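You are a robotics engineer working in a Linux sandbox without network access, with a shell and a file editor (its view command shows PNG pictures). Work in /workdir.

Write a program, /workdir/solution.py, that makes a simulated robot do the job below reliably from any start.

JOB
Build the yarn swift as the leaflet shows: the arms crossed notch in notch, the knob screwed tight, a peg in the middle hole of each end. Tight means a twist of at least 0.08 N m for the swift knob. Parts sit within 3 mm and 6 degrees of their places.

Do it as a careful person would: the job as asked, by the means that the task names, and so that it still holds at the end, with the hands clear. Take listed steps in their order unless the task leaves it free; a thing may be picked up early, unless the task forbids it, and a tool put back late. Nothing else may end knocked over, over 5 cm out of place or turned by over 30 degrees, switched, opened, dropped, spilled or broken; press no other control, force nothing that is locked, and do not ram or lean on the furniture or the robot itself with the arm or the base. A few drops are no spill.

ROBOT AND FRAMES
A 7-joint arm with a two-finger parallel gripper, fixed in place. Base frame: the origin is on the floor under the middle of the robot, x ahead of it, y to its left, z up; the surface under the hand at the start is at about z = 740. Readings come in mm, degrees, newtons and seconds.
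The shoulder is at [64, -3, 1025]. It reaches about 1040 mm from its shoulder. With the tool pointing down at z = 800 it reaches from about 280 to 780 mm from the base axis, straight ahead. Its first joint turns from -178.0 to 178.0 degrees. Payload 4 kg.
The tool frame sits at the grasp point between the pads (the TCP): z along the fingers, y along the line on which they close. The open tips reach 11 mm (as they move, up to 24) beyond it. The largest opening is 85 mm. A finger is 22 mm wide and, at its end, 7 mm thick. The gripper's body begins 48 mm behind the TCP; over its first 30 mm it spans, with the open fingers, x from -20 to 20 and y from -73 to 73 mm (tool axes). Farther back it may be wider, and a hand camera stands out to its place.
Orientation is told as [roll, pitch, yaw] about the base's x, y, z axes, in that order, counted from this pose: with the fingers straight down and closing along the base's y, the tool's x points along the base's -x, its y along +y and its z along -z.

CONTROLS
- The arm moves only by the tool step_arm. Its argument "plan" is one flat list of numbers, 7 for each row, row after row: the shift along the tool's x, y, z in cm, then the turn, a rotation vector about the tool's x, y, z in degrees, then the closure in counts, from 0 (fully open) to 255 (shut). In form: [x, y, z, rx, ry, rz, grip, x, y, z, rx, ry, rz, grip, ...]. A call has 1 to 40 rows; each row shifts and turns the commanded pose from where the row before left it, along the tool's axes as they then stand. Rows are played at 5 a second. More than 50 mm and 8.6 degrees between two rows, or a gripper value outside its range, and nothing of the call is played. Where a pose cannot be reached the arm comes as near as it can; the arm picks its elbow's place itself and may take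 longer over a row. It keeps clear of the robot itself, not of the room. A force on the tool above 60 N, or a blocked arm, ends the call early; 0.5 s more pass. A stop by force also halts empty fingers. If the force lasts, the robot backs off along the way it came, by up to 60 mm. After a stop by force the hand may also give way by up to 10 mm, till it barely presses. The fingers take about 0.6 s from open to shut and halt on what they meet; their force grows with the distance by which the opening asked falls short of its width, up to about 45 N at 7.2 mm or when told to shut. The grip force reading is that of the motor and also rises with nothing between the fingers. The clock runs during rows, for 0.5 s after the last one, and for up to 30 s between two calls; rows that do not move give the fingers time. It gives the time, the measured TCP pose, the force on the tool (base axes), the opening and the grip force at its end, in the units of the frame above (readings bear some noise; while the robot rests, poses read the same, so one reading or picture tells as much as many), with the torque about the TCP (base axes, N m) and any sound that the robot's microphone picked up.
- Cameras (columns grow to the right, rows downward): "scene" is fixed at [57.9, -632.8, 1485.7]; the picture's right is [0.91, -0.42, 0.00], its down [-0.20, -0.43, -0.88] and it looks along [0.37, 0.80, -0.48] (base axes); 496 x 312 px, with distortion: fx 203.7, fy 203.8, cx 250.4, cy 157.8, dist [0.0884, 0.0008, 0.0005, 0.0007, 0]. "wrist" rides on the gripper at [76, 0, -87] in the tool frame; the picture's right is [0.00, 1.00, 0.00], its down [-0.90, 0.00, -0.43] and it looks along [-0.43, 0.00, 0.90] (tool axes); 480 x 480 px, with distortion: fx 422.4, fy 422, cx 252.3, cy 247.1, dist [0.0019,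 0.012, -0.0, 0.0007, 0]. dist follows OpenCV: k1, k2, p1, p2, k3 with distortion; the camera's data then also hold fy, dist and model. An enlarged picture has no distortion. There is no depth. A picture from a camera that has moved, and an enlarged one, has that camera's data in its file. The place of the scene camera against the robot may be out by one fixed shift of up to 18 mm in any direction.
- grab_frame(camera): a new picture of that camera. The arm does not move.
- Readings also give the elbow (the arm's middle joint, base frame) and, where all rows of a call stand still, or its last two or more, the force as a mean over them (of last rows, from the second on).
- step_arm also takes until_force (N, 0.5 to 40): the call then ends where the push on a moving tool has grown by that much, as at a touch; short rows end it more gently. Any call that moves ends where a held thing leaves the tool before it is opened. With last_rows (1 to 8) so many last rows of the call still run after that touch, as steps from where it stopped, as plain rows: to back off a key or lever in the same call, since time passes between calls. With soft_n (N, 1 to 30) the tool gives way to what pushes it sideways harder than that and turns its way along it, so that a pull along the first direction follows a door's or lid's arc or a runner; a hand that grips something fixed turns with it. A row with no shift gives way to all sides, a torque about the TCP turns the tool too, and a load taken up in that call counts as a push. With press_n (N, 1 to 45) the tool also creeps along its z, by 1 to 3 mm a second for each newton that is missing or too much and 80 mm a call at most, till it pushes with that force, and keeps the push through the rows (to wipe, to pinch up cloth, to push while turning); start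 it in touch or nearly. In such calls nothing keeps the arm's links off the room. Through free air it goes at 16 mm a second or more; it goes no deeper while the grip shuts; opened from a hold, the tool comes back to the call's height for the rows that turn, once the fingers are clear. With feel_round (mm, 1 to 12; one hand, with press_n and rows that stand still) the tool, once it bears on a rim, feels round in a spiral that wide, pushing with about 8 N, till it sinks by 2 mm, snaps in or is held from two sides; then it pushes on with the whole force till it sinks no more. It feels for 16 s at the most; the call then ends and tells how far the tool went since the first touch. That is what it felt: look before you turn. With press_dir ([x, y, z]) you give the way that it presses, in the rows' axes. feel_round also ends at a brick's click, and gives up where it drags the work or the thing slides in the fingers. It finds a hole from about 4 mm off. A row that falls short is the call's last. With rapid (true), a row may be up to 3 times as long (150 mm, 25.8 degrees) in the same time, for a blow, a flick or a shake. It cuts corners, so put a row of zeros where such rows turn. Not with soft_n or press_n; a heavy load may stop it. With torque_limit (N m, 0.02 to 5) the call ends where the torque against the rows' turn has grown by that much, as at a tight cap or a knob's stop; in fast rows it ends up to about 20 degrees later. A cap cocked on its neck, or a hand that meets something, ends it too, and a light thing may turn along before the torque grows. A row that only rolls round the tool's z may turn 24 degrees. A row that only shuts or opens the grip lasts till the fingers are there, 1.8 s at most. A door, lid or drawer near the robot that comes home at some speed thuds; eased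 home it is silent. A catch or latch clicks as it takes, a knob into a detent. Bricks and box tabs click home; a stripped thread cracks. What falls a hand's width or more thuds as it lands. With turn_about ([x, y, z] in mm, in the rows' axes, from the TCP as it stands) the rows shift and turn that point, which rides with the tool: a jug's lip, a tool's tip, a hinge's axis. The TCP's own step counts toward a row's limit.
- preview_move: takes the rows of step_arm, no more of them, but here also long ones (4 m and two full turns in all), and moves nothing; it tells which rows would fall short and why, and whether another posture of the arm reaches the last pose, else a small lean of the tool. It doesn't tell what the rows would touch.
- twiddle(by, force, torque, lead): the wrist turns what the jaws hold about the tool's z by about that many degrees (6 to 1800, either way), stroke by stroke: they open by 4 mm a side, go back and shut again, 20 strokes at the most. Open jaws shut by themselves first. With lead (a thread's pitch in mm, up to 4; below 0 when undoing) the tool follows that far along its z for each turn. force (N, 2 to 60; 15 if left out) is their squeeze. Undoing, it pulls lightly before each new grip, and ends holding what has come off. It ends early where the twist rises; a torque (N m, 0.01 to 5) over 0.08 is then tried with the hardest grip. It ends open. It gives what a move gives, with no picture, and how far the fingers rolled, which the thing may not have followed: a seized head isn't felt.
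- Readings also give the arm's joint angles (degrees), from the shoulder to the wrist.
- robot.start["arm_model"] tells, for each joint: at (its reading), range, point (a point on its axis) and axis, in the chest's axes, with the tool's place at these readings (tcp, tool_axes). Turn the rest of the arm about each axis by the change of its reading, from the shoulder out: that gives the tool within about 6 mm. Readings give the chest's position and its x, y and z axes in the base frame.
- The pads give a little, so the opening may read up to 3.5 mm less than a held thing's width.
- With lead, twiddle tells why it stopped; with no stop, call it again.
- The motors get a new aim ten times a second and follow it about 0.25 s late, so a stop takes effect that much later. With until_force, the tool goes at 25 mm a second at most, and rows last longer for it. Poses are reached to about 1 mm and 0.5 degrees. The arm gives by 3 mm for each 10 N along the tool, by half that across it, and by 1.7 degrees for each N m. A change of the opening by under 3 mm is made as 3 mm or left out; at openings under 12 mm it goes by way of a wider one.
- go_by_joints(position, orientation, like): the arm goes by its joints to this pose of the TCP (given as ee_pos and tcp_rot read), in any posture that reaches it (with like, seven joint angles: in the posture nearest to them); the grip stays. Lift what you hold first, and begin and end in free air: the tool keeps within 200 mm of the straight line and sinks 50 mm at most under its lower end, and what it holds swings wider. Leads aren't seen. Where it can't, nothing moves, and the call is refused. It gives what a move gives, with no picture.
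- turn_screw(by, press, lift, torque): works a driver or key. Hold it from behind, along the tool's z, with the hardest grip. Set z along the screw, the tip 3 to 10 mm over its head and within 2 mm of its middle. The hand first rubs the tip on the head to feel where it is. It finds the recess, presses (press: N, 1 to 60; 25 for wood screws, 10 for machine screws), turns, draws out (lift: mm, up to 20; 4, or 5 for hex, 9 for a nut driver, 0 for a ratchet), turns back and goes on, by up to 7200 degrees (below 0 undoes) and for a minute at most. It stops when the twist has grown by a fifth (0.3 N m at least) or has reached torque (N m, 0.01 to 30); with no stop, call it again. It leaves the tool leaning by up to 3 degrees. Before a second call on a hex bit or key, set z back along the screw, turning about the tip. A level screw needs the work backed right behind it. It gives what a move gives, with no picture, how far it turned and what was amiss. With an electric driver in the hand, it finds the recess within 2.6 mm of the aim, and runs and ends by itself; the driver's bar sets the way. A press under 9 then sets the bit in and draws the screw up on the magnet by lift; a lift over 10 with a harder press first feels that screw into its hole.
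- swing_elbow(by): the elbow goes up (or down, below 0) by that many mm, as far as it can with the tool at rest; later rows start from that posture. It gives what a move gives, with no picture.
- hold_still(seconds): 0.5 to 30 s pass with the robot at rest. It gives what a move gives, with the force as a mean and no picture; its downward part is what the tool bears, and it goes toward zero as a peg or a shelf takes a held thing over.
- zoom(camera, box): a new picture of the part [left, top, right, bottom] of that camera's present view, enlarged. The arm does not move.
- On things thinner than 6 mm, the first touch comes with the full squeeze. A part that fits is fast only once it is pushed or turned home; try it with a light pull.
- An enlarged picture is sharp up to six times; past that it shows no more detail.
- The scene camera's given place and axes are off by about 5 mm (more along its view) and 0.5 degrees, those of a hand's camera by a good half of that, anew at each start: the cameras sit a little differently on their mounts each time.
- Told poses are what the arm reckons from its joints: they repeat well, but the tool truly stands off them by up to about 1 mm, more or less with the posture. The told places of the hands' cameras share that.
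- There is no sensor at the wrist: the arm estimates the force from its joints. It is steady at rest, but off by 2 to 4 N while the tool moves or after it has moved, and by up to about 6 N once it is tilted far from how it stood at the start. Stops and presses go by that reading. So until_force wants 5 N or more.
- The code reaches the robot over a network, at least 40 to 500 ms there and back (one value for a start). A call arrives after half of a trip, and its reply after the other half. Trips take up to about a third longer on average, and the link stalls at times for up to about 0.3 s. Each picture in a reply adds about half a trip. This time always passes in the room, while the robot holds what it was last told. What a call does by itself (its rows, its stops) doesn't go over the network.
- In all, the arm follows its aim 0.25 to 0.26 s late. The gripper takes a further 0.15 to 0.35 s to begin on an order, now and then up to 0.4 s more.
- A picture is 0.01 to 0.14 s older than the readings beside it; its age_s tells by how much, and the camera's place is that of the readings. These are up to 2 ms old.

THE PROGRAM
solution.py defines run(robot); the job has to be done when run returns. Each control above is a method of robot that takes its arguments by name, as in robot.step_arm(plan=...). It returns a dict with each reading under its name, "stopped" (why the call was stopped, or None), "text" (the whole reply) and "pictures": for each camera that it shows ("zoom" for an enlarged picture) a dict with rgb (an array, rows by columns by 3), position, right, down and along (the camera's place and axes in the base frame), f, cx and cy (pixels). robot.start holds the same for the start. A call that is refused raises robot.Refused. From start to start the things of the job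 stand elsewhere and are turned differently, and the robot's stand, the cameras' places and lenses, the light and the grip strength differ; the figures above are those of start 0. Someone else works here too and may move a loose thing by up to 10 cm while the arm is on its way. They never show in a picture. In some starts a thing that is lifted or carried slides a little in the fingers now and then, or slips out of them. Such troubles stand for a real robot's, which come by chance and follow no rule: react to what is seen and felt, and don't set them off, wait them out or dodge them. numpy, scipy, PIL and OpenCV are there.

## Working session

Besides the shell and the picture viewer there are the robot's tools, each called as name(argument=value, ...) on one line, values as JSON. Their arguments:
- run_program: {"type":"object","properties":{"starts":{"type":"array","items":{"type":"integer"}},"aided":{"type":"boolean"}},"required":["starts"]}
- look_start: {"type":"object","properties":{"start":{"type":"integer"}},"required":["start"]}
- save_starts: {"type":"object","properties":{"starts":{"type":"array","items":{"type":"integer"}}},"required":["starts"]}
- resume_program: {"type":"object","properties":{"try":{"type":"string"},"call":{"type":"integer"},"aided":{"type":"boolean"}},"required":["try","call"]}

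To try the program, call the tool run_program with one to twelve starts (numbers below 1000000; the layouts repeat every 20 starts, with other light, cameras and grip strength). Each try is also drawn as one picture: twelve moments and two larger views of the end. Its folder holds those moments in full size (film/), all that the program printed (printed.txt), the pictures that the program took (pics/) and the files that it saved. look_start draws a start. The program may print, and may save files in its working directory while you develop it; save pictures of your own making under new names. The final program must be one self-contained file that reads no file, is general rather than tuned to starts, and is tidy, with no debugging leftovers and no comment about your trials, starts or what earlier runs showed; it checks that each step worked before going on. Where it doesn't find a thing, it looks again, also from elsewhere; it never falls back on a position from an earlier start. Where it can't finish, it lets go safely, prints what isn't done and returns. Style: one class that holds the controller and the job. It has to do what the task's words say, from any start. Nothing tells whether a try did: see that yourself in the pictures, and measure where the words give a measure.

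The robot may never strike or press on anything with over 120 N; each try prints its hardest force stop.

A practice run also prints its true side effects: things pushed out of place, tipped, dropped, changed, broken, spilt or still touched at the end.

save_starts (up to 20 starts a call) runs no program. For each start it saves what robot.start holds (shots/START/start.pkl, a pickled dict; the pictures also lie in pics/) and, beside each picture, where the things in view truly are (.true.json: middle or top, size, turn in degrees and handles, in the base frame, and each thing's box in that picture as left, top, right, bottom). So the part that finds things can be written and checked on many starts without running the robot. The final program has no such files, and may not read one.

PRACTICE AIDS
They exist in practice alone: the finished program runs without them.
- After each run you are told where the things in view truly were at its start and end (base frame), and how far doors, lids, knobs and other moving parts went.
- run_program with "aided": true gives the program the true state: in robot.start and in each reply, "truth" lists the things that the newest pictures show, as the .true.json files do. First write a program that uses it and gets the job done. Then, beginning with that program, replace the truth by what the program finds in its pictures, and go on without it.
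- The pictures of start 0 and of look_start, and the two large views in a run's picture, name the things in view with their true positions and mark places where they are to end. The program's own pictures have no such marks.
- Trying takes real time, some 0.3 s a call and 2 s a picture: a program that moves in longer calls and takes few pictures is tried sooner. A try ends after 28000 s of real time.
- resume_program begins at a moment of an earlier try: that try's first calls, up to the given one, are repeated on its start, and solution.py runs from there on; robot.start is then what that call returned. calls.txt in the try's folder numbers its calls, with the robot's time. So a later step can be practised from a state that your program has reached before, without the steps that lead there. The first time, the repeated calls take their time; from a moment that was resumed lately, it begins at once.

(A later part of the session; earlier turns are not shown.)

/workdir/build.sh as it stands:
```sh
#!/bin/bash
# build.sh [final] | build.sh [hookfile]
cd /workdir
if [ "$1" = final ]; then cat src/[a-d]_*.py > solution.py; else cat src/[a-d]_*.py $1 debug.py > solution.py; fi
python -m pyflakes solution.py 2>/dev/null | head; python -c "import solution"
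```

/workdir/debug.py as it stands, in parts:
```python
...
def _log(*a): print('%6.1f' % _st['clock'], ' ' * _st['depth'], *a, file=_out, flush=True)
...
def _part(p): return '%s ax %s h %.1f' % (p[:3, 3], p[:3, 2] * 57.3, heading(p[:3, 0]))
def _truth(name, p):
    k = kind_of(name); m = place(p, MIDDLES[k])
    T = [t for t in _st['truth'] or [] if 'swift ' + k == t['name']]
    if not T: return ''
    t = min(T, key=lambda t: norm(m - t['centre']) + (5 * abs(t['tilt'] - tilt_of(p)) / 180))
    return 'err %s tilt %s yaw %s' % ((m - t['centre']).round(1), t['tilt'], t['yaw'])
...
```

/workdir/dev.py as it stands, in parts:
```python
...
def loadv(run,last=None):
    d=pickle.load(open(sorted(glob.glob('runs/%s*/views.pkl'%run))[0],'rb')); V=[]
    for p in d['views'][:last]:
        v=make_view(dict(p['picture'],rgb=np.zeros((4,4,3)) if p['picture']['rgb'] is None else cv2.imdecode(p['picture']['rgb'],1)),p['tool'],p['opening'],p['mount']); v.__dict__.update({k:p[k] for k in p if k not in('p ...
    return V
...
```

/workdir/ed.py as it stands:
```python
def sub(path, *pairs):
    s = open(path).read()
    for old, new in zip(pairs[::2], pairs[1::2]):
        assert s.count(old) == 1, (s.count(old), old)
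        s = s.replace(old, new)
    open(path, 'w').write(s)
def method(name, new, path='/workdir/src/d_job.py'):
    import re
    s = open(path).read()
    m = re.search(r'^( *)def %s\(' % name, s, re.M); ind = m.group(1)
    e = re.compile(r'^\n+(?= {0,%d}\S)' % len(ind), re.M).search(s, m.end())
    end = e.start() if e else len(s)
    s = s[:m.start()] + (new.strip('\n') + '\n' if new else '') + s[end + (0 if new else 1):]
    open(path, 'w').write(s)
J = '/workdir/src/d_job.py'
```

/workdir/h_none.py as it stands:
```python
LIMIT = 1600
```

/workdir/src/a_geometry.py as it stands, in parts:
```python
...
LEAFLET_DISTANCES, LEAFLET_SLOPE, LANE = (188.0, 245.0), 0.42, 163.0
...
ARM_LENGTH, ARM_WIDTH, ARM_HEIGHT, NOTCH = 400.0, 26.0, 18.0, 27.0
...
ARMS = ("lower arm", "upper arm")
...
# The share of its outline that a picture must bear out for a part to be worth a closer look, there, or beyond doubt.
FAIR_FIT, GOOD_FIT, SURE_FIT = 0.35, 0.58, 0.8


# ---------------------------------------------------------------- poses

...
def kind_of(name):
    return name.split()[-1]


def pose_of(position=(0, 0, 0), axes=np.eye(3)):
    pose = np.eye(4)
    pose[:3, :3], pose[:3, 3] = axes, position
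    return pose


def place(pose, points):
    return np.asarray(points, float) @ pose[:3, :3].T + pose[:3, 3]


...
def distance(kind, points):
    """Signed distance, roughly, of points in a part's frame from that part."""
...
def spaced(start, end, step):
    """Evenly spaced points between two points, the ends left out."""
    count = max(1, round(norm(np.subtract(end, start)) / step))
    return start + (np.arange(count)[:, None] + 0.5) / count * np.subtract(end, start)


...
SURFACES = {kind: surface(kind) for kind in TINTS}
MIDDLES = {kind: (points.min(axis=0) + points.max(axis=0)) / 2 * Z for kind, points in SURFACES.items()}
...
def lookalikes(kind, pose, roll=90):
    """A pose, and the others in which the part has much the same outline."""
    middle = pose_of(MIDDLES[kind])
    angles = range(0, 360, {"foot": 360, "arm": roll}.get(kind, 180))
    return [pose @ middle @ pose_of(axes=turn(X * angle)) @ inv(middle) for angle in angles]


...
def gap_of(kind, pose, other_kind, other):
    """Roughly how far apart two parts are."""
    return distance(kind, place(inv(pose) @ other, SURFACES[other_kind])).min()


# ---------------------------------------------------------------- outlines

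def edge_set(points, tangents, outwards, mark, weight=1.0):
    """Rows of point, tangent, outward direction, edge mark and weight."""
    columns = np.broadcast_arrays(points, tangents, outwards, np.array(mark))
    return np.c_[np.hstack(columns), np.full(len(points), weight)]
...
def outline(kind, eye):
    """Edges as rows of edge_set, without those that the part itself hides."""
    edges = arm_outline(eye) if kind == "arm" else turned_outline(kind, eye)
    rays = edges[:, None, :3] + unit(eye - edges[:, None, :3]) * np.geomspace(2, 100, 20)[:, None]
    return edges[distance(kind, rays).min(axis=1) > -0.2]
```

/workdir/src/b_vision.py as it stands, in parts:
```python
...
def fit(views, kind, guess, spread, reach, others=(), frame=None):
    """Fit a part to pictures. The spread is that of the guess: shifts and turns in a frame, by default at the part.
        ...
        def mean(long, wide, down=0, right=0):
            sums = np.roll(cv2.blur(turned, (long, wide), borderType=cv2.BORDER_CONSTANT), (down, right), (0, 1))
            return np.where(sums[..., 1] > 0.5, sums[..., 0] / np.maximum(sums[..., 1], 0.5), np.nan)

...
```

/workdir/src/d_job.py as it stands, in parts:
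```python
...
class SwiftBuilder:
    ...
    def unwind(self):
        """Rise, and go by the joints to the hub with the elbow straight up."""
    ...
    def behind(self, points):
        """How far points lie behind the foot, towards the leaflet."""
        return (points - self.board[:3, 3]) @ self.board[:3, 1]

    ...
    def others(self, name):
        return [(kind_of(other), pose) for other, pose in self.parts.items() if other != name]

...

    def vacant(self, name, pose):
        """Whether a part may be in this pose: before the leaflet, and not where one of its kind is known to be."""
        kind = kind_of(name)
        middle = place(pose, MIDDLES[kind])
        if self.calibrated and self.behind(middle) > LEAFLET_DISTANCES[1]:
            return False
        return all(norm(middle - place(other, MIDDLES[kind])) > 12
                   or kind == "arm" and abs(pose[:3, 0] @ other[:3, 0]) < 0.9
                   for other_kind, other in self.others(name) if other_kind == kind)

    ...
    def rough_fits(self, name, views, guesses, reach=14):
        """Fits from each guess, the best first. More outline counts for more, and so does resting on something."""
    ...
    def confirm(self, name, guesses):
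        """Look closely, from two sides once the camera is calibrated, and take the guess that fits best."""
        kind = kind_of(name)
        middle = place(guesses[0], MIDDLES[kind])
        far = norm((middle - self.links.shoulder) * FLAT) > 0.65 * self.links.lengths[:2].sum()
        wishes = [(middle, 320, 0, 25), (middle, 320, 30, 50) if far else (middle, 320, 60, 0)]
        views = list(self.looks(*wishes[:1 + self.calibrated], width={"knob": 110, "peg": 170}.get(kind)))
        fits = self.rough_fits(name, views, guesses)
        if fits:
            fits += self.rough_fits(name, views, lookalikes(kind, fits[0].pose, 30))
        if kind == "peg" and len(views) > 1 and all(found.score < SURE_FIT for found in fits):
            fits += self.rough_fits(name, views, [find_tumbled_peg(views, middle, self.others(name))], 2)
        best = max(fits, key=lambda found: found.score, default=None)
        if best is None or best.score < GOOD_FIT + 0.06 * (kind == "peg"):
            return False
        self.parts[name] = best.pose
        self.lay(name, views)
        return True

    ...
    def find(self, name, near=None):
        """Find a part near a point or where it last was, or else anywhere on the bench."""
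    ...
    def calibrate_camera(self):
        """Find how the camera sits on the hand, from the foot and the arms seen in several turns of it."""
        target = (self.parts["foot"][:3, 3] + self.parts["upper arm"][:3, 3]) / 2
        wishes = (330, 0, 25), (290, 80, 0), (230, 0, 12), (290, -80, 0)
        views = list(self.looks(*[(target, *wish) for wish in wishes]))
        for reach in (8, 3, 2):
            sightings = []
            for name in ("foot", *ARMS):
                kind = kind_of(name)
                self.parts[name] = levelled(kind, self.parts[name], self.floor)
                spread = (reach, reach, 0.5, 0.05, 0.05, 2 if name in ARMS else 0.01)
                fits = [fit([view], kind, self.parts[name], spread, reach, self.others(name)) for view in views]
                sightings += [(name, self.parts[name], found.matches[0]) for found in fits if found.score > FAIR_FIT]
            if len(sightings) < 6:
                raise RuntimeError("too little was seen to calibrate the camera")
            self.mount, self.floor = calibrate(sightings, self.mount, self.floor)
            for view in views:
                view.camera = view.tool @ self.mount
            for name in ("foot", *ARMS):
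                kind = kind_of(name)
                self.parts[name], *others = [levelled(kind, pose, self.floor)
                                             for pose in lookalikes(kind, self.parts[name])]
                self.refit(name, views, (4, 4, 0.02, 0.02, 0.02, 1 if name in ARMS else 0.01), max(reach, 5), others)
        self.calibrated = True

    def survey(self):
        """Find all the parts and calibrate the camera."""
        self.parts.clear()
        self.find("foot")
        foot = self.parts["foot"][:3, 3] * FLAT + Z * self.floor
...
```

```bash
cd /workdir; cp final_074.py solution.py; cut -c1-190 runs/076_start215/log.txt | sed 's/  */ /g'; cat t9.py dev.py
```

```text
 0.0 unwind
 7.7 survey
 7.7 find foot
 9.7 LOOK 0 <448.1 289.5 1098.4|-143.3 25.0 -0.1> 
 9.7 rough foot 1 0.95 0.95 0.23 0.20 [480.24 283.02 747.19] ax [ 0.1 -0.17 57.3 ] h 0.0
 9.7 confirm foot .
 12.9 LOOK 1 <455.1 267.3 992.7|-145.8 25.0 -0.2> 
 12.9 rough foot 1 0.95 0.95 0.95 0.95 [480.27 282.94 746.45] ax [ 0.07 -0.19 57.3 ] h 0.0
 12.9 rough foot 1 0.95 [480.28 282.95 746.38] ax [ 0.06 -0.19 57.3 ] h 0.0
 12.9 refit foot . . 3
 12.9 = True sc 0.90 n 176 [480.3 282.76 749. ] ax [-0. -0. 57.3] h 0.0 err [ 0.3 0.8 -0. ] tilt 0 yaw -45.0
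 12.9 = True sc 0.90 n 176 [480.3 282.76 749. ] ax [-0. -0. 57.3] h 0.0 err [ 0.3 0.8 -0. ] tilt 0 yaw -45.0
 12.9 find lower arm .
 16.0 LOOK 2 <397.8 228.3 1097.9|-146.3 25.3 -0.2> 
 16.0 rough lower arm 1 0.94 0.90 0.89 0.89 [400.18 202.35 754.81] ax [ -1.55 -1.33 -57.26] h 135.0
 16.0 rough lower arm 1 0.70 0.61 0.57 0.57 [228.96 293.36 762.73] ax [39.49 41.26 4.63] h 136.0
 16.0 rough lower arm 1 0.35 0.35 0.34 0.33 [207.1 312.68 758.56] ax [ 1.91 1.46 -57.25] h 52.0
 16.0 rough lower arm 1 0.37 0.36 0.31 0.30 [360.59 610.48 764.27] ax [27.11 20.05 46.33] h 126.6
 16.0 confirm lower arm .
 27.3 LOOK 3 <373.7 187.5 963.9|-149.2 25.0 -0.2> 
 27.3 rough lower arm 1 0.99 0.98 0.98 0.97 [401.04 202.95 754.55] ax [ -0.72 -0.68 -57.29] h 135.0
 27.3 rough lower arm 1 0.99 0.98 0.98 0.98 [401.08 202.99 754.55] ax [ -0.48 -0.45 -57.3 ] h 135.0
 27.3 = True sc 0.99 n 151 [401.08 202.99 754.55] ax [ -0.48 -0.45 -57.3 ] h 135.0 err [ 1.1 1. -3.4] tilt 180 yaw -45.0
 27.3 find upper arm .
 31.6 LOOK 4 <397.8 228.2 1097.6|-146.2 24.9 -0.1> 
 31.6 rough upper arm 1 0.80 0.79 0.79 0.77 [412.93 186.4 762.32] ax [40.62 40.41 -0.05] h 134.8
 31.6 rough upper arm 1 0.71 0.59 0.57 0.55 [228.45 293.57 762.61] ax [39.44 41.29 4.78] h 136.0
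 31.6 rough upper arm 1 0.32 0.32 0.32 0.32 [183.8 296.94 755.86] ax [ 24.13 -21.96 47.1 ] h 46.3
 31.6 rough upper arm 1 0.27 0.26 0.26 0.25 [267.37 407.36 760.45] ax [ -3.23 2.59 -57.15] h 155.0
 31.6 confirm upper arm .
 43.6 LOOK 5 <386.4 173.0 971.4|-152.2 25.0 0.2> 
 43.6 rough upper arm 1 0.69 0.54 0.47 0.46 [451.21 152.78 754.24] ax [ 0.7 -0.7 57.29] h 135.0
 43.6 rough upper arm 1 0.66 0.60 0.51 0.39 [451.65 152.37 757.31] ax [ 0.22 -0.31 57.3 ] h 135.0
 43.6 = True sc 0.66 n 101 [451.21 152.78 754.24] ax [ 0.7 -0.7 57.29] h 135.0 err [ 51.2 -49.2 -3.8] tilt 180 yaw -45.0
 43.6 calibrate_camera
 47.5 LOOK 6 <438.4 203.8 970.4|-151.8 24.9 0.2> 
 52.2 LOOK 7 <450.0 263.6 926.8|-71.8 0.0 0.1> 
 56.6 LOOK 8 <462.4 217.2 874.6|-151.5 12.2 -0.2> 
 61.0 LOOK 9 <496.4 180.6 926.8|128.2 -0.3 0.0> 
 61.0 refit foot . . 8 .
 61.0 = True sc 0.89 n 696 [480.55 282.44 748.19] ax [-0. -0. 57.3] h 0.0 err [ 0.5 0.4 -0.8] tilt 0 yaw -45.0
 61.0 refit lower arm . . 8 .
 61.0 = True sc 0.52 n 102 [400.89 202.57 757.19] ax [ 0. -0. 57.3] h 135.1 err [ 0.9 0.6 -0.8] tilt 180 yaw -45.0
 61.0 refit upper arm . . 8 .
 61.0 = False sc 0.38 n 124 [451.21 152.78 757.19] ax [-0. -0. 57.3] h 135.0 err [ 51.2 -49.2 -0.8] tilt 180 yaw -45.0
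 61.0 refit foot . . 5 .
 61.0 = True sc 0.90 n 695 [480.44 282.45 748.71] ax [-0. -0. 57.3] h 0.0 err [ 0.4 0.5 -0.3] tilt 0 yaw -45.0
 61.0 refit lower arm . . 5 .
 61.0 = True sc 0.30 n 117 [400.85 202.5 757.71] ax [ -0. 0. -57.3] h 135.1 err [ 0.9 0.5 -0.3] tilt 180 yaw -45.0
 61.0 refit upper arm . . 5 .
 61.0 = False sc 0.30 n 127 [451.21 152.78 757.71] ax [-0. -0. 57.3] h 135.0 err [ 51.2 -49.2 -0.3] tilt 180 yaw -45.0
 61.0 refit foot . . 5 .
 61.0 = True sc 0.90 n 695 [480.31 282.41 748.9 ] ax [ 0. -0. 57.3] h 0.0 err [ 0.3 0.4 -0.1] tilt 0 yaw -45.0
 61.0 refit lower arm . . 5 .
 61.0 = True sc 0.29 n 119 [400.93 202.44 757.9 ] ax [ -0. 0. -57.3] h 135.2 err [ 0.9 0.4 -0.1] tilt 180 yaw -45.0
 61.0 refit upper arm . . 5 .
 61.0 = True sc 0.27 n 120 [450.43 153.3 757.9 ] ax [ 0. -0. 57.3] h 135.1 err [ 50.4 -48.7 -0.1] tilt 180 yaw -45.0
 61.0 mount [ 76.45 0.78 -90.03] 748.9000048164767
 61.0 find_pegs
 72.4 LOOK 10 <274.7 448.4 1094.8|-115.7 24.8 -0.1> 
 75.4 LOOK 11 <247.4 430.7 929.6|-113.8 24.9 0.1> 
 79.5 LOOK 12 <271.6 446.5 934.2|-43.5 15.0 0.2> 
 79.5 find knob .
 85.7 LOOK 13 <632.3 99.1 1094.6|-170.2 25.1 0.1> 
 85.7 rough knob 1 0.97 0.96 0.69 0.67 [685.43 50.08 746.23] ax [-1.43 4.36 57.12] h 0.3
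 85.7 rough knob 1 0.57 0.56 0.52 0.52 [911.28 24.31 754.4 ] ax [45.79 33.96 5.77] h 36.1
 85.7 confirm knob .
 89.5 LOOK 14 <654.1 49.4 964.8|-175.3 25.0 -0.3> 110
 92.9 LOOK 15 <590.4 -12.7 933.5|-145.2 50.1 0.2> 110
 92.9 rough knob 2 0.92 0.72 0.45 0.44 [684.89 51.94 747.09] ax [-1.75 -1.3 57.26] h 0.8
 92.9 rough knob 2 0.93 0.73 [684.88 52. 747.08] ax [-1.74 -1.52 57.25] h 1.0
 92.9 refit knob . . 3
 92.9 = True sc 0.89 n 120 [684.05 51.38 748.9 ] ax [-0. -0. 57.3] h 1.0 err [ 0. -0.6 -0.1] tilt 0 yaw 111.0
 92.9 = True sc 0.89 n 120 [684.05 51.38 748.9 ] ax [-0. -0. 57.3] h 1.0 err [ 0. -0.6 -0.1] tilt 0 yaw 111.0
 92.9 PART foot [480.31 282.41 748.9 ] ax [ 0. -0. 57.3] h 0.0 err [ 0.3 0.4 -0.1] tilt 0 yaw -45.0
 92.9 PART lower arm [450.43 153.3 757.9 ] ax [ 0. -0. 57.3] h 135.1 err [ 50.4 -48.7 -0.1] tilt 180 yaw -45.0
 92.9 PART upper arm [400.93 202.44 757.9 ] ax [ -0. 0. -57.3] h 135.2 err [ 0.9 0.4 -0.1] tilt 180 yaw -45.0
 92.9 PART first peg [261.43 410.05 749.8 ] ax [-0.02 -0. 57.3 ] h -0.0 err [ 0.4 0. -0.2] tilt 0 yaw -45.0
 92.9 PART second peg [310.66 459.68 749.81] ax [-0.06 -0.05 57.3 ] h -0.0 err [ 0.6 0.6 -0.2] tilt 0 yaw -45.0
 92.9 PART third peg [218.87 452.21 749.82] ax [ 0.04 -0.03 57.3 ] h 0.0 err [ 0.9 0.2 -0.2] tilt 0 yaw -45.0
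 92.9 PART fourth peg [268.04 501.83 749.88] ax [-0. -0.07 57.3 ] h -0.0 err [ 0. 0.8 -0.1] tilt 0 yaw -45.0
 92.9 PART knob [684.05 51.38 748.9 ] ax [-0. -0. 57.3] h 1.0 err [ 0. -0.6 -0.1] tilt 0 yaw 111.0
 92.9 cpu 33.361891502
import pickle,glob,sys,time
exec(open('src/a_geometry.py').read()+open('src/b_vision.py').read()+open('src/c_arm.py').read()+open('src/d_job.py').read())
np.set_printoptions(precision=1,suppress=True,linewidth=200)
def builder(run,i=-1):
    d=pickle.load(open(sorted(glob.glob('runs/%s*/views.pkl'%run))[0],'rb')); v=d['views'][i]
    b=SwiftBuilder.__new__(SwiftBuilder); b.links=links_of({'arm_model':d['model'],'chest position':d['chest']})
    b.__dict__.update({k:v[k] for k in 'parts held in_hand mount floor board block tight tool opening'.split()}); b.aim=b.tool; b.calibrated=b.surveyed=True; b.handled=None
    return b
if __name__=='__main__':
    for run in ('067_start22','067_start14','069_start101','069_start102'):
        b=builder(run); print(run,b.links.lengths,b.links.shoulder,place(inv(b.board),b.links.shoulder))
        for n in PEGS:
            if n in b.parts and tilt_of(b.parts[n])>10:
                p=inv(b.board)@b.parts[n]; print('  ',n,place(p,[[0,0,0],[0,0,104]]).ravel(),'r',norm((place(b.parts[n],Z*52)-b.links.shoulder)*FLAT).round())
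import pickle,glob,sys,time
exec(open('src/a_geometry.py').read()+open('src/b_vision.py').read())
np.set_printoptions(precision=2,suppress=True,linewidth=200)
X0=np.array([1.84,-0.1,-2.19,-0.41,0.06,0.27])
def load(run,mount=None):
    V=[]
    for p in pickle.load(open('runs/%s/log.pkl'%run,'rb')):
        if mount is None: mount=told_mount(p,pose_of(p['p'],p['R']))
        v=make_view(p,pose_of(p['p'],p['R']),p['w'],mount); v.truth=p['truth']; v.mount=mount; V.append(v)
    return V
def tpose(t):
    c=np.array(t['centre']); R=turn(Z*t['yaw'])
    if 'arm' in t['name']: return 'arm',pose_of(c,R@turn(X*180*(t['tilt']>90)))
    k=t['name'].split()[1]; return k,pose_of(c-Z*PROFILES[k][-1,1]/2,R)
def things(v): return [tpose(t) for t in v.truth if t['name'].startswith('swift')]
def draw(v,items,s=2,hand=False,crop=None,others=()):
    im=cv2.resize(np.uint8(v.rgb)[:,:,::-1],None,fx=s,fy=s,interpolation=cv2.INTER_CUBIC)
    for k,P in items:
        e=outline(k,place(inv(P),v.camera[:3,3])); pts=place(P,e[:,:3]); h=hidden(v,pts,others)
        for q,hh in zip(project(v,pts),h): cv2.circle(im,tuple(np.int32(np.round(((q+.5)*s-.5)*8))),8,(255,0,255) if hh else (0,255,0),-1,cv2.LINE_AA,3)
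    if hand:
        for b in v.hand[:8]:
            q=project(v,place(v.tool,box_corners([b]))); cv2.polylines(im,[cv2.convexHull(np.int32(q*s))],True,(0,255,255),1)
    if crop is not None:
        c=np.int32(project(v,crop[0])*s); r=crop[1]; im=cv2.copyMakeBorder(im,r,r,r,r,0)[c[1]:c[1]+2*r,c[0]:c[0]+2*r]
    return im
def sheet(ims,cols,f='v/t1.png'):
    h=max(i.shape[0] for i in ims);w=max(i.shape[1] for i in ims); ims=[cv2.copyMakeBorder(i,0,h-i.shape[0],0,w-i.shape[1],0) for i in ims]
    while len(ims)%cols: ims.append(ims[0]*0)
    cv2.imwrite(f,np.vstack([np.hstack(ims[k:k+cols]) for k in range(0,len(ims),cols)]))
def loadv(run,last=None):
    d=pickle.load(open(sorted(glob.glob('runs/%s*/views.pkl'%run))[0],'rb')); V=[]
    for p in d['views'][:last]:
        v=make_view(dict(p['picture'],rgb=np.zeros((4,4,3)) if p['picture']['rgb'] is None else cv2.imdecode(p['picture']['rgb'],1)),p['tool'],p['opening'],p['mount']); v.__dict__.update({k:p[k] for k in p if k not in('picture','tool')}); V.append(v)
    return V
def show(v,s=1.3,**k):
    items=[(kind_of(n),p) for n,p in v.parts.items()]
    im=draw(v,[],s=s)
    for n,(kk,P) in enumerate(items):
        e=outline(kk,place(inv(P),v.camera[:3,3])); pts=place(P,e[:,:3]); h=hidden(v,pts,items[:n]+items[n+1:])
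        for q in project(v,pts)[~h]: cv2.circle(im,tuple(np.int32(np.round(((q+.5)*s-.5)*8))),7,(0,255,0),-1,cv2.LINE_AA,3)
    return im
```

```bash
cd /workdir; python - <<'EOF'
import glob,re
rows=[]
for f in sorted(glob.glob('runs/0[3-7]*/log.txt')):
    L=open(f).read().split('\n')
    for i,l in enumerate(L):
        m=re.match(r'\s*[\d.]+( +)confirm (\w+ )?(arm|peg|knob)',l)
        if not m: continue
        ind=len(m.group(1)); best=0
        for l2 in L[i+1:i+30]:
            r=re.match(r'\s*[\d.]+ +rough .*? (\d) ([\d.]+)',l2)
            if r: best=max(best,float(r.group(2))); nv=r.group(1)
            m2=re.match(r'\s*[\d.]+( +)= (True|False) sc',l2)
            if m2 and len(m2.group(1))==ind+2:
                e=re.search(r'err \[(.*?)\] tilt (\d+)',l2)
                if m2.group(2)=='True' and e:
                    err=sum(float(x)**2 for x in e.group(1).split())**.5
                    rows.append((m.group(3),best,err,nv,f[5:-8],l.split()[0],e.group(2)))
                break
import numpy as np
for k in ('arm','peg','knob'):
    R=[r for r in rows if r[0]==k]; print(k,len(R),np.percentile([r[1] for r in R if r[2]<8],[0,2,5,10,25,50]).round(2))
    for r in sorted(R,key=lambda r:r[1]):
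        if r[2]>8 or r[1]<0.8 and k=='arm': print('  ',r[1],round(r[2],1),*r[3:])
EOF
```

```text
arm 138 [0.73 0.84 0.89 0.9  0.93 0.95]
   0.59 318.6 1 067_start11 96.8 180
   0.59 73.7 1 069_start101 39.6 180
   0.61 70.8 2 031_start3 318.4 180
   0.63 73.1 1 067_start14 39.0 180
   0.69 71.1 1 076_start215 31.6 180
   0.71 65.0 2 031_start3 292.3 180
   0.73 0.7 2 036_start3 800.6 180
   0.76 6.4 2 036_start3 765.5 0
   0.93 10.2 1 039_start11 20.5 180
   0.93 9.8 1 039_start11 79.1 0
   0.93 8.3 1 069_start103 20.1 180
   0.94 8.8 1 069_start103 41.8 0
   0.97 10.0 1 067_start11 18.1 180
   0.99 8.5 1 067_start14 18.6 180
peg 65 [0.58 0.6  0.63 0.73 0.79 0.84]
   0.58 14.1 2 073_start1 1404.5 90
   0.59 17.1 2 069_start101 1755.8 90
   0.62 17.0 2 073_start2 2106.1 90
   0.63 9.8 2 039_start13 670.1 90
   0.64 35.5 2 036_start3 751.8 90
knob 54 [0.79 0.84 0.87 0.87 0.9  0.92]
   0.93 11.3 2 031_start5 204.1 0
   0.97 8.1 2 031_start5 83.1 0
```

View /workdir/runs/075_start217/film.png

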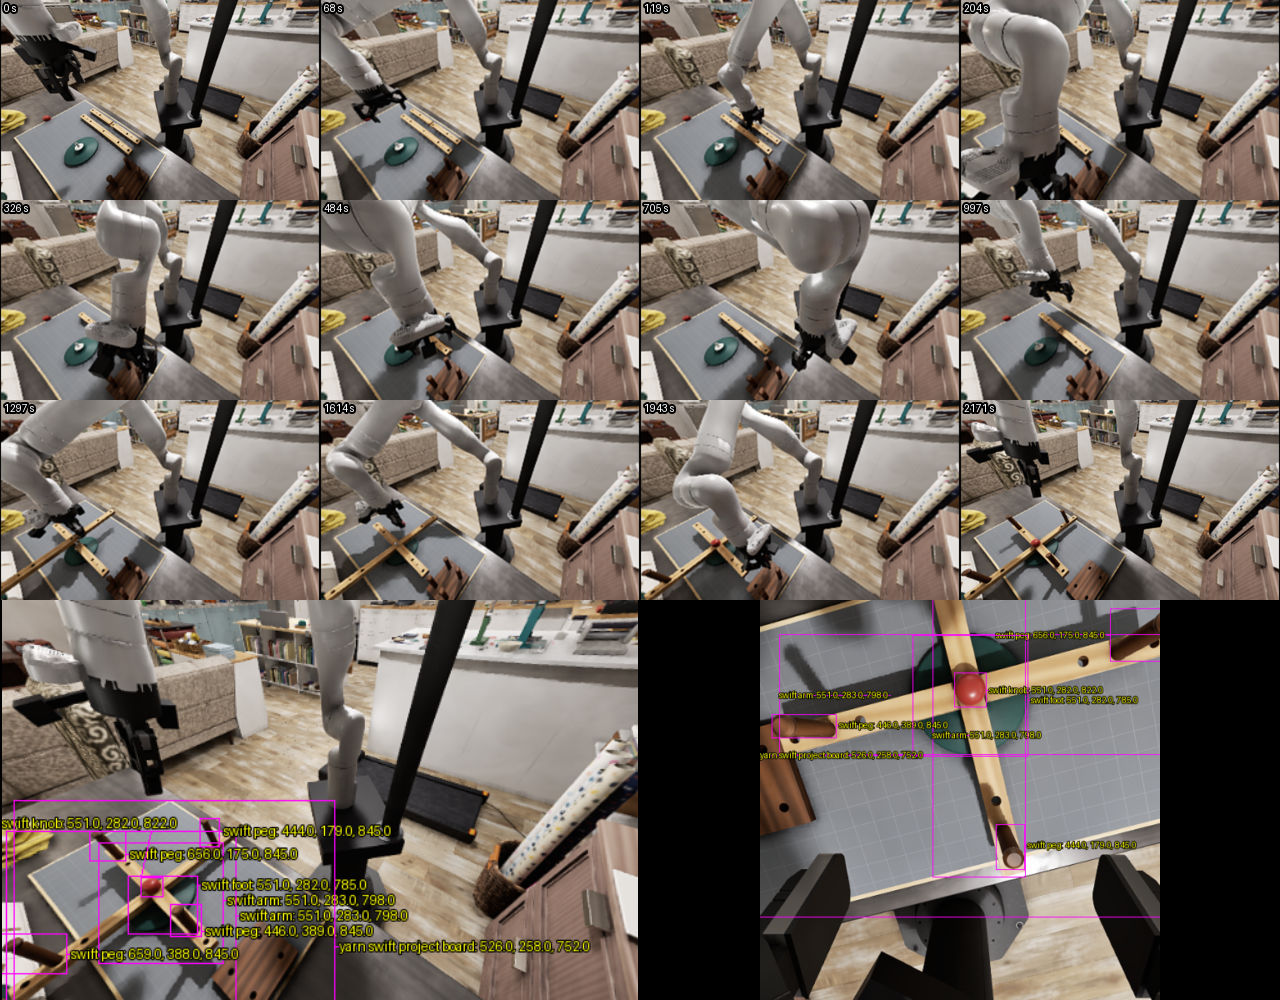

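```bash
cd /workdir; cat > /tmp/e.py <<'EOF'
from ed import *
A='/workdir/src/a_geometry.py'; B='/workdir/src/b_vision.py'
sub(A,
'''    return distance(kind, place(inv(pose) @ other, SURFACES[other_kind])).min()
''','''    return distance(kind, place(inv(pose) @ other, SURFACES[other_kind])).min()


def overlap(kind, pose, other):
    """The share of a part's middle line that runs through another part of its kind."""
    half = X * ARM_LENGTH / 2 if kind == "arm" else MIDDLES[kind]
    return np.mean(distance(kind, place(inv(other) @ pose, MIDDLES[kind] + spaced(-half, half, 5))) < 4)
''',
'''FAIR_FIT, GOOD_FIT, SURE_FIT = 0.35, 0.58, 0.8
''','''FAIR_FIT, GOOD_FIT, SURE_FIT = 0.35, 0.58, 0.8
# Long parts need more than a good fit to count as found, since a fit that is off lengthwise keeps most of its outline.
FOUND_FITS = {"arm": 0.72, "peg": 0.64}
''')
method('vacant','''
    def vacant(self, name, pose):
        """Whether a part may be in this pose: before the leaflet, and not where one of its kind is known to be."""
        kind = kind_of(name)
        if self.calibrated and self.behind(place(pose, MIDDLES[kind])) > LEAFLET_DISTANCES[1]:
            return False
        return all(overlap(kind, pose, other) < 0.25 for other_kind, other in self.others(name) if other_kind == kind)
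''')
sub(J,
'''        if kind == "peg" and len(views) > 1 and all(found.score < SURE_FIT for found in fits):
''','''        if kind == "arm" and fits and all(found.score < SURE_FIT + 0.1 for found in fits):
            slid = product(lookalikes(kind, fits[0].pose), np.linspace(-ARM_LENGTH, ARM_LENGTH, 21) / 2)
            fits += self.rough_fits(name, views, [pose @ pose_of(along * X) for pose, along in slid])
        if kind == "peg" and len(views) > 1 and all(found.score < SURE_FIT for found in fits):
''',
'''best.score < GOOD_FIT + 0.06 * (kind == "peg"):''','''best.score < FOUND_FITS.get(kind, GOOD_FIT):''',
'''        self.calibrated = True

''','''        self.calibrated = True
        for name in ARMS:
            if fit(views, "arm", self.parts[name], np.full(6, 0.5), 1, self.others(name)).score < SURE_FIT:
                self.find(name)

''',
'''        """Find how the camera sits on the hand, from the foot and the arms seen in several turns of it."""
''','''        """Find how the camera sits on the hand, from the foot and the arms seen in several turns of it.

        An arm that these pictures do not bear out is found anew.
        """
''')
EOF
PYTHONPATH=. python /tmp/e.py; cat > t15.py <<'EOF'
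from dev import *
import t9,re
np.set_printoptions(precision=2,suppress=True,linewidth=200)
# scores of true arms in the four calibration views
for f in sorted(glob.glob('runs/0[5-7]*/log.txt')):
    L=open(f).read().split('\n')
    i=next((k for k,l in enumerate(L) if l.split()[1:2]==['calibrate_camera']),None)
    if i is None: continue
    idx=[int(l.split()[2]) for l in L[i+1:i+6] if 'LOOK' in l][:4]
    V=loadv(f.split('/')[1],idx[-1]+2)
    if V[0].rgb.shape[0]<10 or len(V)<idx[-1]+2: continue
    a=V[idx[-1]+1]; vs=[V[k] for k in idx]
    for v in vs: v.camera=v.tool@a.mount
    out=[]
    for n in ARMS:
        r=fit(vs,'arm',a.parts[n],np.full(6,0.5),1,[(kind_of(o),p) for o,p in a.parts.items() if o!=n])
        T=[t for t in a.truth or [] if t['name']=='swift arm']+[t for t in vs[0].truth or [] if t['name']=='swift arm']
        out.append('%.2f n%.0f e%.0f'%(r.score,r.amount,min([norm(a.parts[n][:3,3]-t['centre']) for t in T],default=-1)))
    print(f[5:-8],*out,end=' | ')
EOF
python t15.py
```

```text
Traceback (most recent call last):
  File "/workdir/t15.py", line 10, in <module>
    V=loadv(f.split('/')[1],idx[-1]+2)
  File "/workdir/dev.py", line 32, in loadv
    d=pickle.load(open(sorted(glob.glob('runs/%s*/views.pkl'%run))[0],'rb')); V=[]
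                       ~~~~~~~~~~~~~~~~~~~~~~~~~~~~~~~~~~~~~~~~~~~^^^
IndexError: list index out of range
```

```bash
cd /workdir; sed -i "s|    if i is None: continue|    if i is None or not glob.glob(f[:-7]+'views.pkl'): continue|" t15.py; python t15.py; df -h /workdir | tail -1; du -sh runs
```

```text
051_start17 0.94 n442 e0 0.95 n453 e0 | /dev/vda        252G  7.1G   75G   9% /
5.4G	runsTraceback (most recent call last):
  File "/workdir/t15.py", line 16, in <module>
    r=fit(vs,'arm',a.parts[n],np.full(6,0.5),1,[(kind_of(o),p) for o,p in a.parts.items() if o!=n])
                   ~~~~~~~^^^
KeyError: 'lower arm'
```

```bash
cd /workdir; sed -i "s|    for n in ARMS:|    for n in [n for n in ARMS if n in a.parts]:|" t15.py; python t15.py
```

```text
051_start17 0.94 n442 e0 0.95 n453 e0 | 067_start11 | 067_start13 0.96 n414 e1 0.98 n464 e0 | 067_start14 0.09 n7 e69 0.99 n71 e1 | 067_start19 0.94 n347 e1 0.97 n420 e1 | 067_start22 0.96 n396 e0 0.95 n469 e1 | 067_start37 0.95 n333 e1 0.98 n422 e1 | 069_start101 0.68 n6 e0 0.92 n60 e70 | 069_start102 0.97 n386 e2 0.97 n493 e1 | 069_start103 0.96 n401 e1 0.96 n478 e1 | 069_start104 0.96 n444 e1 0.97 n451 e1 | 072_start105 0.96 n410 e1 0.96 n466 e1 | 072_start106 0.96 n449 e1 0.97 n469 e1 | 072_start107 0.96 n353 e0 0.96 n470 e1 | 072_start108 0.95 n403 e1 0.97 n477 e0 | 073_start1 0.95 n347 e1 0.96 n420 e1 | 073_start15 0.97 n419 e1 0.97 n466 e1 | 073_start2 0.95 n399 e2 0.95 n472 e2 | 073_start5 0.95 n360 e1 0.97 n432 e1 | 076_start215 0.06 n6 e70 0.96 n202 e1 | 
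```

```bash
cd /workdir; cat > /tmp/e.py <<'EOF'
from ed import *
sub(J,
'''            if fit(views, "arm", self.parts[name], np.full(6, 0.5), 1, self.others(name)).score < SURE_FIT:
''','''            found = fit(views, "arm", self.parts[name], np.full(6, 0.5), 1, self.others(name))
            if found.score < SURE_FIT or found.amount < 100:
''')
EOF
PYTHONPATH=. python /tmp/e.py; cat > h_survey.py <<'EOF'
LIMIT = 600
def HOOK(b):
    b.unwind(); b.survey()
    for n, p in b.parts.items(): _log('PART', n, _part(p), _truth(n, p))
    return True
EOF
./build.sh h_survey.py
```

```text
(no output)
```

run_program(starts=[215,11,14,101,3,235], aided=true)

```text
start 215: the program ran to its end; ended at 96 s after 34 calls; force stops 0; side effects: none; picture: runs/077_start215/film.png
truly, at the start (base frame, mm): swift arm middle [360.0, 162.0, 758.0], turned -45.0 degrees; swift arm middle [400.0, 202.0, 758.0], turned -45.0 degrees; swift peg middle [261.0, 410.0, 802.0], turned -45.0 degrees; swift peg middle [218.0, 452.0, 802.0], turned -45.0 degrees; swift peg middle [310.0, 459.0, 802.0], turned -45.0 degrees; swift peg middle [268.0, 501.0, 802.0], turned -45.0 degrees; swift knob middle [684.0, 52.0, 762.0], turned 111.0 degrees; yarn swift project board middle [455.0, 258.0, 752.0], turned -45.0 degrees; swift foot middle [480.0, 282.0, 785.0], turned -45.0 degrees
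truly, at the end (base frame, mm): swift arm middle [360.0, 162.0, 758.0], turned -45.0 degrees; swift arm middle [400.0, 202.0, 758.0], turned -45.0 degrees; swift peg middle [261.0, 410.0, 802.0], turned -45.0 degrees; swift peg middle [218.0, 452.0, 802.0], turned -45.0 degrees; swift peg middle [310.0, 459.0, 802.0], turned -45.0 degrees; swift peg middle [268.0, 501.0, 802.0], turned -45.0 degrees; swift knob middle [684.0, 52.0, 762.0], turned 111.0 degrees; swift foot middle [480.0, 282.0, 785.0], turned -45.0 degrees; yarn swift project board middle [455.0, 258.0, 752.0], turned -45.0 degrees; yellow rainbow t-shirt middle [950.0, 32.0, 773.0], its own corners (two of the hem, then the upper outer ends) [[905.0, -16.0, 741.0], [946.0, 22.0, 741.0], [1039.0, -17.0, 741.0], [854.0, 46.0, 746.0]], the middle of its top edge [1012.0, 87.0, 742.0], 20% lying open

start 11: the program ran to its end; ended at 101 s after 34 calls; force stops 0; side effects: none; picture: runs/077_start11/film.png
truly, at the start (base frame, mm): swift arm middle [466.0, 197.0, 758.0], turned -45.0 degrees; swift arm middle [506.0, 238.0, 758.0], turned -45.0 degrees; swift peg middle [367.0, 445.0, 802.0], turned -45.0 degrees; swift peg middle [324.0, 487.0, 802.0], turned -45.0 degrees; swift peg middle [416.0, 494.0, 802.0], turned -45.0 degrees; swift peg middle [374.0, 537.0, 802.0], turned -45.0 degrees; swift knob middle [726.0, 93.0, 762.0], turned 144.0 degrees; yarn swift project board middle [561.0, 293.0, 752.0], turned -45.0 degrees; swift foot middle [586.0, 318.0, 785.0], turned -45.0 degrees
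truly, at the end (base frame, mm): swift arm middle [466.0, 197.0, 758.0], turned -45.0 degrees; swift arm middle [506.0, 238.0, 758.0], turned -45.0 degrees; swift peg middle [367.0, 445.0, 802.0], turned -45.0 degrees; swift peg middle [324.0, 487.0, 802.0], turned -45.0 degrees; swift peg middle [416.0, 494.0, 802.0], turned -45.0 degrees; swift peg middle [374.0, 537.0, 802.0], turned -45.0 degrees; swift knob middle [726.0, 93.0, 762.0], turned 144.0 degrees; swift foot middle [586.0, 318.0, 785.0], turned -45.0 degrees; yarn swift project board middle [561.0, 293.0, 752.0], turned -45.0 degrees

start 14: the program ran to its end; ended at 108 s after 34 calls; force stops 0; side effects: none; picture: runs/077_start14/film.png
truly, at the start (base frame, mm): swift arm middle [474.0, 170.0, 758.0], turned -39.0 degrees; swift arm middle [506.0, 238.0, 758.0], turned -45.0 degrees; swift peg middle [367.0, 445.0, 802.0], turned -45.0 degrees; swift peg middle [324.0, 487.0, 802.0], turned -45.0 degrees; swift peg middle [416.0, 494.0, 802.0], turned -45.0 degrees; swift peg middle [374.0, 537.0, 802.0], turned -45.0 degrees; swift knob middle [831.0, 154.0, 762.0], turned 16.0 degrees; yarn swift project board middle [561.0, 293.0, 752.0], turned -45.0 degrees; swift foot middle [586.0, 318.0, 785.0], turned -45.0 degrees
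truly, at the end (base frame, mm): swift arm middle [474.0, 170.0, 758.0], turned -39.0 degrees; swift arm middle [506.0, 238.0, 758.0], turned -45.0 degrees; swift peg middle [367.0, 445.0, 802.0], turned -45.0 degrees; swift peg middle [324.0, 487.0, 802.0], turned -45.0 degrees; swift peg middle [416.0, 494.0, 802.0], turned -45.0 degrees; swift peg middle [374.0, 537.0, 802.0], turned -45.0 degrees; swift knob middle [831.0, 154.0, 762.0], turned 16.0 degrees; swift foot middle [586.0, 318.0, 785.0], turned -45.0 degrees; yellow rainbow t-shirt middle [1056.0, 67.0, 773.0], its own corners (two of the hem, then the upper outer ends) [[1011.0, 19.0, 741.0], [1053.0, 57.0, 741.0], [1145.0, 18.0, 741.0], [960.0, 82.0, 746.0]], the middle of its top edge [1118.0, 122.0, 742.0], 20% lying open; yarn swift project board middle [561.0, 293.0, 752.0], turned -45.0 degrees

start 101: the program ran to its end; ended at 98 s after 34 calls; force stops 0; side effects: none; picture: runs/077_start101/film.png
truly, at the start (base frame, mm): swift arm middle [395.0, 197.0, 758.0], turned -45.0 degrees; swift arm middle [435.0, 238.0, 758.0], turned -45.0 degrees; swift peg middle [296.0, 445.0, 802.0], turned -45.0 degrees; swift peg middle [254.0, 487.0, 802.0], turned -45.0 degrees; swift peg middle [346.0, 494.0, 802.0], turned -45.0 degrees; swift peg middle [303.0, 537.0, 802.0], turned -45.0 degrees; swift knob middle [620.0, 90.0, 762.0], turned 150.0 degrees; swift foot middle [515.0, 318.0, 785.0], turned -45.0 degrees; yarn swift project board middle [491.0, 293.0, 752.0], turned -45.0 degrees
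truly, at the end (base frame, mm): swift arm middle [395.0, 197.0, 758.0], turned -45.0 degrees; swift arm middle [435.0, 238.0, 758.0], turned -45.0 degrees; swift peg middle [296.0, 445.0, 802.0], turned -45.0 degrees; swift peg middle [254.0, 487.0, 802.0], turned -45.0 degrees; swift peg middle [346.0, 494.0, 802.0], turned -45.0 degrees; swift peg middle [303.0, 537.0, 802.0], turned -45.0 degrees; swift knob middle [620.0, 90.0, 762.0], turned 150.0 degrees; swift foot middle [515.0, 318.0, 785.0], turned -45.0 degrees; yarn swift project board middle [491.0, 293.0, 752.0], turned -45.0 degrees

start 3: the program ran to its end; ended at 96 s after 34 calls; force stops 0; side effects: none; picture: runs/077_start3/film.png
truly, at the start (base frame, mm): swift arm middle [395.0, 339.0, 758.0], turned -45.0 degrees; swift arm middle [435.0, 379.0, 758.0], turned -45.0 degrees; swift peg middle [296.0, 586.0, 802.0], turned -45.0 degrees; swift peg middle [254.0, 629.0, 802.0], turned -45.0 degrees; swift peg middle [346.0, 636.0, 802.0], turned -45.0 degrees; swift peg middle [303.0, 678.0, 802.0], turned -45.0 degrees; swift knob middle [633.0, 314.0, 762.0], turned -101.0 degrees; yarn swift project board middle [491.0, 434.0, 752.0], turned -45.0 degrees; swift foot middle [515.0, 459.0, 785.0], turned -45.0 degrees
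truly, at the end (base frame, mm): swift arm middle [395.0, 339.0, 758.0], turned -45.0 degrees; swift arm middle [435.0, 379.0, 758.0], turned -45.0 degrees; swift peg middle [296.0, 586.0, 802.0], turned -45.0 degrees; swift peg middle [254.0, 629.0, 802.0], turned -45.0 degrees; swift peg middle [346.0, 636.0, 802.0], turned -45.0 degrees; swift peg middle [303.0, 678.0, 802.0], turned -45.0 degrees; swift knob middle [633.0, 314.0, 762.0], turned -101.0 degrees; swift foot middle [515.0, 459.0, 785.0], turned -45.0 degrees; yarn swift project board middle [491.0, 434.0, 752.0], turned -45.0 degrees; yellow rainbow t-shirt middle [985.0, 209.0, 773.0], its own corners (two of the hem, then the upper outer ends) [[941.0, 160.0, 741.0], [982.0, 199.0, 741.0], [1074.0, 159.0, 741.0], [889.0, 223.0, 746.0]], the middle of its top edge [1048.0, 263.0, 742.0], 20% lying open

start 235: the program ran to its end; ended at 99 s after 34 calls; force stops 0; side effects: none; picture: runs/077_start235/film.png
truly, at the start (base frame, mm): swift arm middle [360.0, 162.0, 758.0], turned -45.0 degrees; swift arm middle [400.0, 202.0, 758.0], turned -45.0 degrees; swift peg middle [261.0, 410.0, 802.0], turned -45.0 degrees; swift peg middle [218.0, 452.0, 802.0], turned -45.0 degrees; swift peg middle [310.0, 459.0, 802.0], turned -45.0 degrees; swift peg middle [268.0, 501.0, 802.0], turned -45.0 degrees; swift knob middle [684.0, 52.0, 762.0], turned 111.0 degrees; yarn swift project board middle [455.0, 258.0, 752.0], turned -45.0 degrees; swift foot middle [480.0, 282.0, 785.0], turned -45.0 degrees
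truly, at the end (base frame, mm): swift arm middle [360.0, 162.0, 758.0], turned -45.0 degrees; swift arm middle [400.0, 202.0, 758.0], turned -45.0 degrees; swift peg middle [261.0, 410.0, 802.0], turned -45.0 degrees; swift peg middle [218.0, 452.0, 802.0], turned -45.0 degrees; swift peg middle [310.0, 459.0, 802.0], turned -45.0 degrees; swift peg middle [268.0, 501.0, 802.0], turned -45.0 degrees; swift knob middle [684.0, 52.0, 762.0], turned 111.0 degrees; swift foot middle [480.0, 282.0, 785.0], turned -45.0 degrees; yarn swift project board middle [455.0, 258.0, 752.0], turned -45.0 degrees; yellow rainbow t-shirt middle [950.0, 32.0, 773.0], its own corners (two of the hem, then the upper outer ends) [[905.0, -16.0, 741.0], [946.0, 22.0, 741.0], [1039.0, -17.0, 741.0], [854.0, 46.0, 746.0]], the middle of its top edge [1012.0, 87.0, 742.0], 20% lying open
```

```bash
cd /workdir; for d in runs/077*; do echo $d; grep -A4 "confirm upper arm" $d/log.txt | grep rough | cut -c1-110 | sed 's/  */ /g'; grep "PART.*arm\|!!" $d/log.txt | sed 's/  */ /g; s/ax.*err/err/'; done; ./build.sh h_none.py; sed -i 's/LIMIT = 1600/LIMIT = 2600/' h_none.py solution.py
```

```text
runs/077_start101
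 47.5 rough upper arm 1 0.95 0.95 0.95 0.55 [400.41 196.71 754.75] ax [-1.41 -1.14 57.27] h 134.9
 47.5 rough upper arm 1 0.96 0.96 0.95 0.95 [400.63 196.86 754.73] ax [ 2.43 2.25 -57.2 ] h 134.9
 98.3 PART lower arm [394.95 197.94 757.65] err [-0.1 0.9 -0.4] tilt 0 yaw -45.0
 98.3 PART upper arm [435.33 238.1 757.65] err [ 0.3 0.1 -0.4] tilt 180 yaw -45.0
runs/077_start11
 46.7 rough upper arm 1 0.42 0.40 0.32 0.29 [422.06 244.46 770.35] ax [ 0.59 0.23 -57.3 ] h 134.9
 46.7 rough upper arm 1 0.44 0.42 0.34 0.34 [422.09 244.41 772.89] ax [ 0.99 0.01 -57.29] h 134.9
 46.7 rough upper arm 1 0.90 0.90 0.90 0.90 [471.5 194.79 770.88] ax [ 1.76 -1.14 -57.26] h 134.9
 101.1 PART lower arm [465.35 198.71 758.66] err [-0.7 1.7 0.7] tilt 0 yaw -45.0
 101.1 PART upper arm [505.93 238.62 758.66] err [-0.1 0.6 0.7] tilt 180 yaw -45.0
runs/077_start14
 48.8 rough upper arm 1 0.48 0.46 0.44 0.42 [507.43 143.65 764.61] ax [33.65 42.83 17.79] h 141.2
 48.8 rough upper arm 1 0.54 0.53 0.52 0.49 [501.01 148.14 765.77] ax [-34.76 -41.71 18.32] h 141.1
 48.8 rough upper arm 1 0.92 0.68 0.65 0.65 [471.68 172.09 750.3 ] ax [-1.53 -2.46 57.23] h 141.2
 107.8 PART lower arm [474.29 169.86 758.75] err [ 0.3 -0.1 0.7] tilt 0 yaw -39.0
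 107.8 PART upper arm [506.92 237.76 758.75] err [ 0.9 -0.2 0.7] tilt 180 yaw -45.0
runs/077_start215
 45.7 rough upper arm 1 0.97 0.97 0.97 0.86 [359.81 162.18 754.31] ax [ 0.53 0.34 57.3 ] h 135.0
 45.7 rough upper arm 1 0.97 0.96 0.96 0.85 [359.81 162.18 754.31] ax [ 0.56 0.38 57.3 ] h 135.0
 95.9 PART lower arm [360.6 161.9 757.8] err [ 0.6 -0.1 -0.2] tilt 0 yaw -45.0
 95.9 PART upper arm [400.77 202.3 757.8 ] err [ 0.8 0.3 -0.2] tilt 180 yaw -45.0
runs/077_start235
 44.2 rough upper arm 1 0.97 0.97 0.86 0.58 [356.94 163.51 756.94] ax [ 0.21 -0.09 57.3 ] h 134.8
 44.2 rough upper arm 1 0.96 0.96 0.85 0.85 [356.94 163.51 756.94] ax [ 0.22 -0.09 57.3 ] h 134.8
 99.0 PART lower arm [360.45 161.72 758.17] err [ 0.4 -0.3 0.2] tilt 0 yaw -45.0
 99.0 PART upper arm [400.42 202.25 758.17] err [0.4 0.3 0.2] tilt 180 yaw -45.0
runs/077_start3
 46.6 rough upper arm 1 0.96 0.94 0.94 0.92 [393.85 341.18 760.47] ax [-2.58 -2.74 57.18] h 134.6
 46.6 rough upper arm 1 0.96 0.96 0.96 0.96 [393.79 341.11 760.45] ax [-2. -2.17 57.22] h 134.6
 95.8 PART lower arm [395.4 338.4 757.87] err [ 0.4 -0.6 -0.1] tilt 0 yaw -45.0
 95.8 PART upper arm [435.51 378.86 757.87] err [ 0.5 -0.1 -0.1] tilt 180 yaw -45.0
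```

run_program(starts=[217], aided=true)

```text
start 217: the program ran to its end; ended at 846 s after 452 calls; force stops 0; side effects: none; picture: runs/078_start217/film.png
truly, at the start (base frame, mm): swift arm middle [431.0, 162.0, 758.0], turned -45.0 degrees; swift arm middle [471.0, 202.0, 758.0], turned -45.0 degrees; swift peg middle [331.0, 410.0, 802.0], turned -45.0 degrees; swift peg middle [289.0, 452.0, 802.0], turned -45.0 degrees; swift peg middle [381.0, 459.0, 802.0], turned -45.0 degrees; swift peg middle [339.0, 501.0, 802.0], turned -45.0 degrees; swift knob middle [793.0, 45.0, 762.0], turned -39.0 degrees; swift foot middle [551.0, 282.0, 785.0], turned -45.0 degrees; yarn swift project board middle [526.0, 258.0, 752.0], turned -45.0 degrees
truly, at the end (base frame, mm): swift arm middle [551.0, 283.0, 798.0], turned -45.0 degrees; swift arm middle [551.0, 283.0, 798.0], turned 45.0 degrees; swift peg middle [445.0, 176.0, 845.0], turned 109.0 degrees; swift peg middle [657.0, 176.0, 845.0], turned -60.0 degrees; swift peg middle [657.0, 389.0, 845.0], turned -77.0 degrees; swift peg middle [445.0, 390.0, 845.0], turned -60.0 degrees; swift knob middle [551.0, 282.0, 822.0], turned 55.0 degrees; swift foot middle [551.0, 282.0, 785.0], turned -45.0 degrees; yarn swift project board middle [526.0, 258.0, 752.0], turned -45.0 degrees
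Trying again, as the lower arm slipped out of the fingers.
The swift is built.
```

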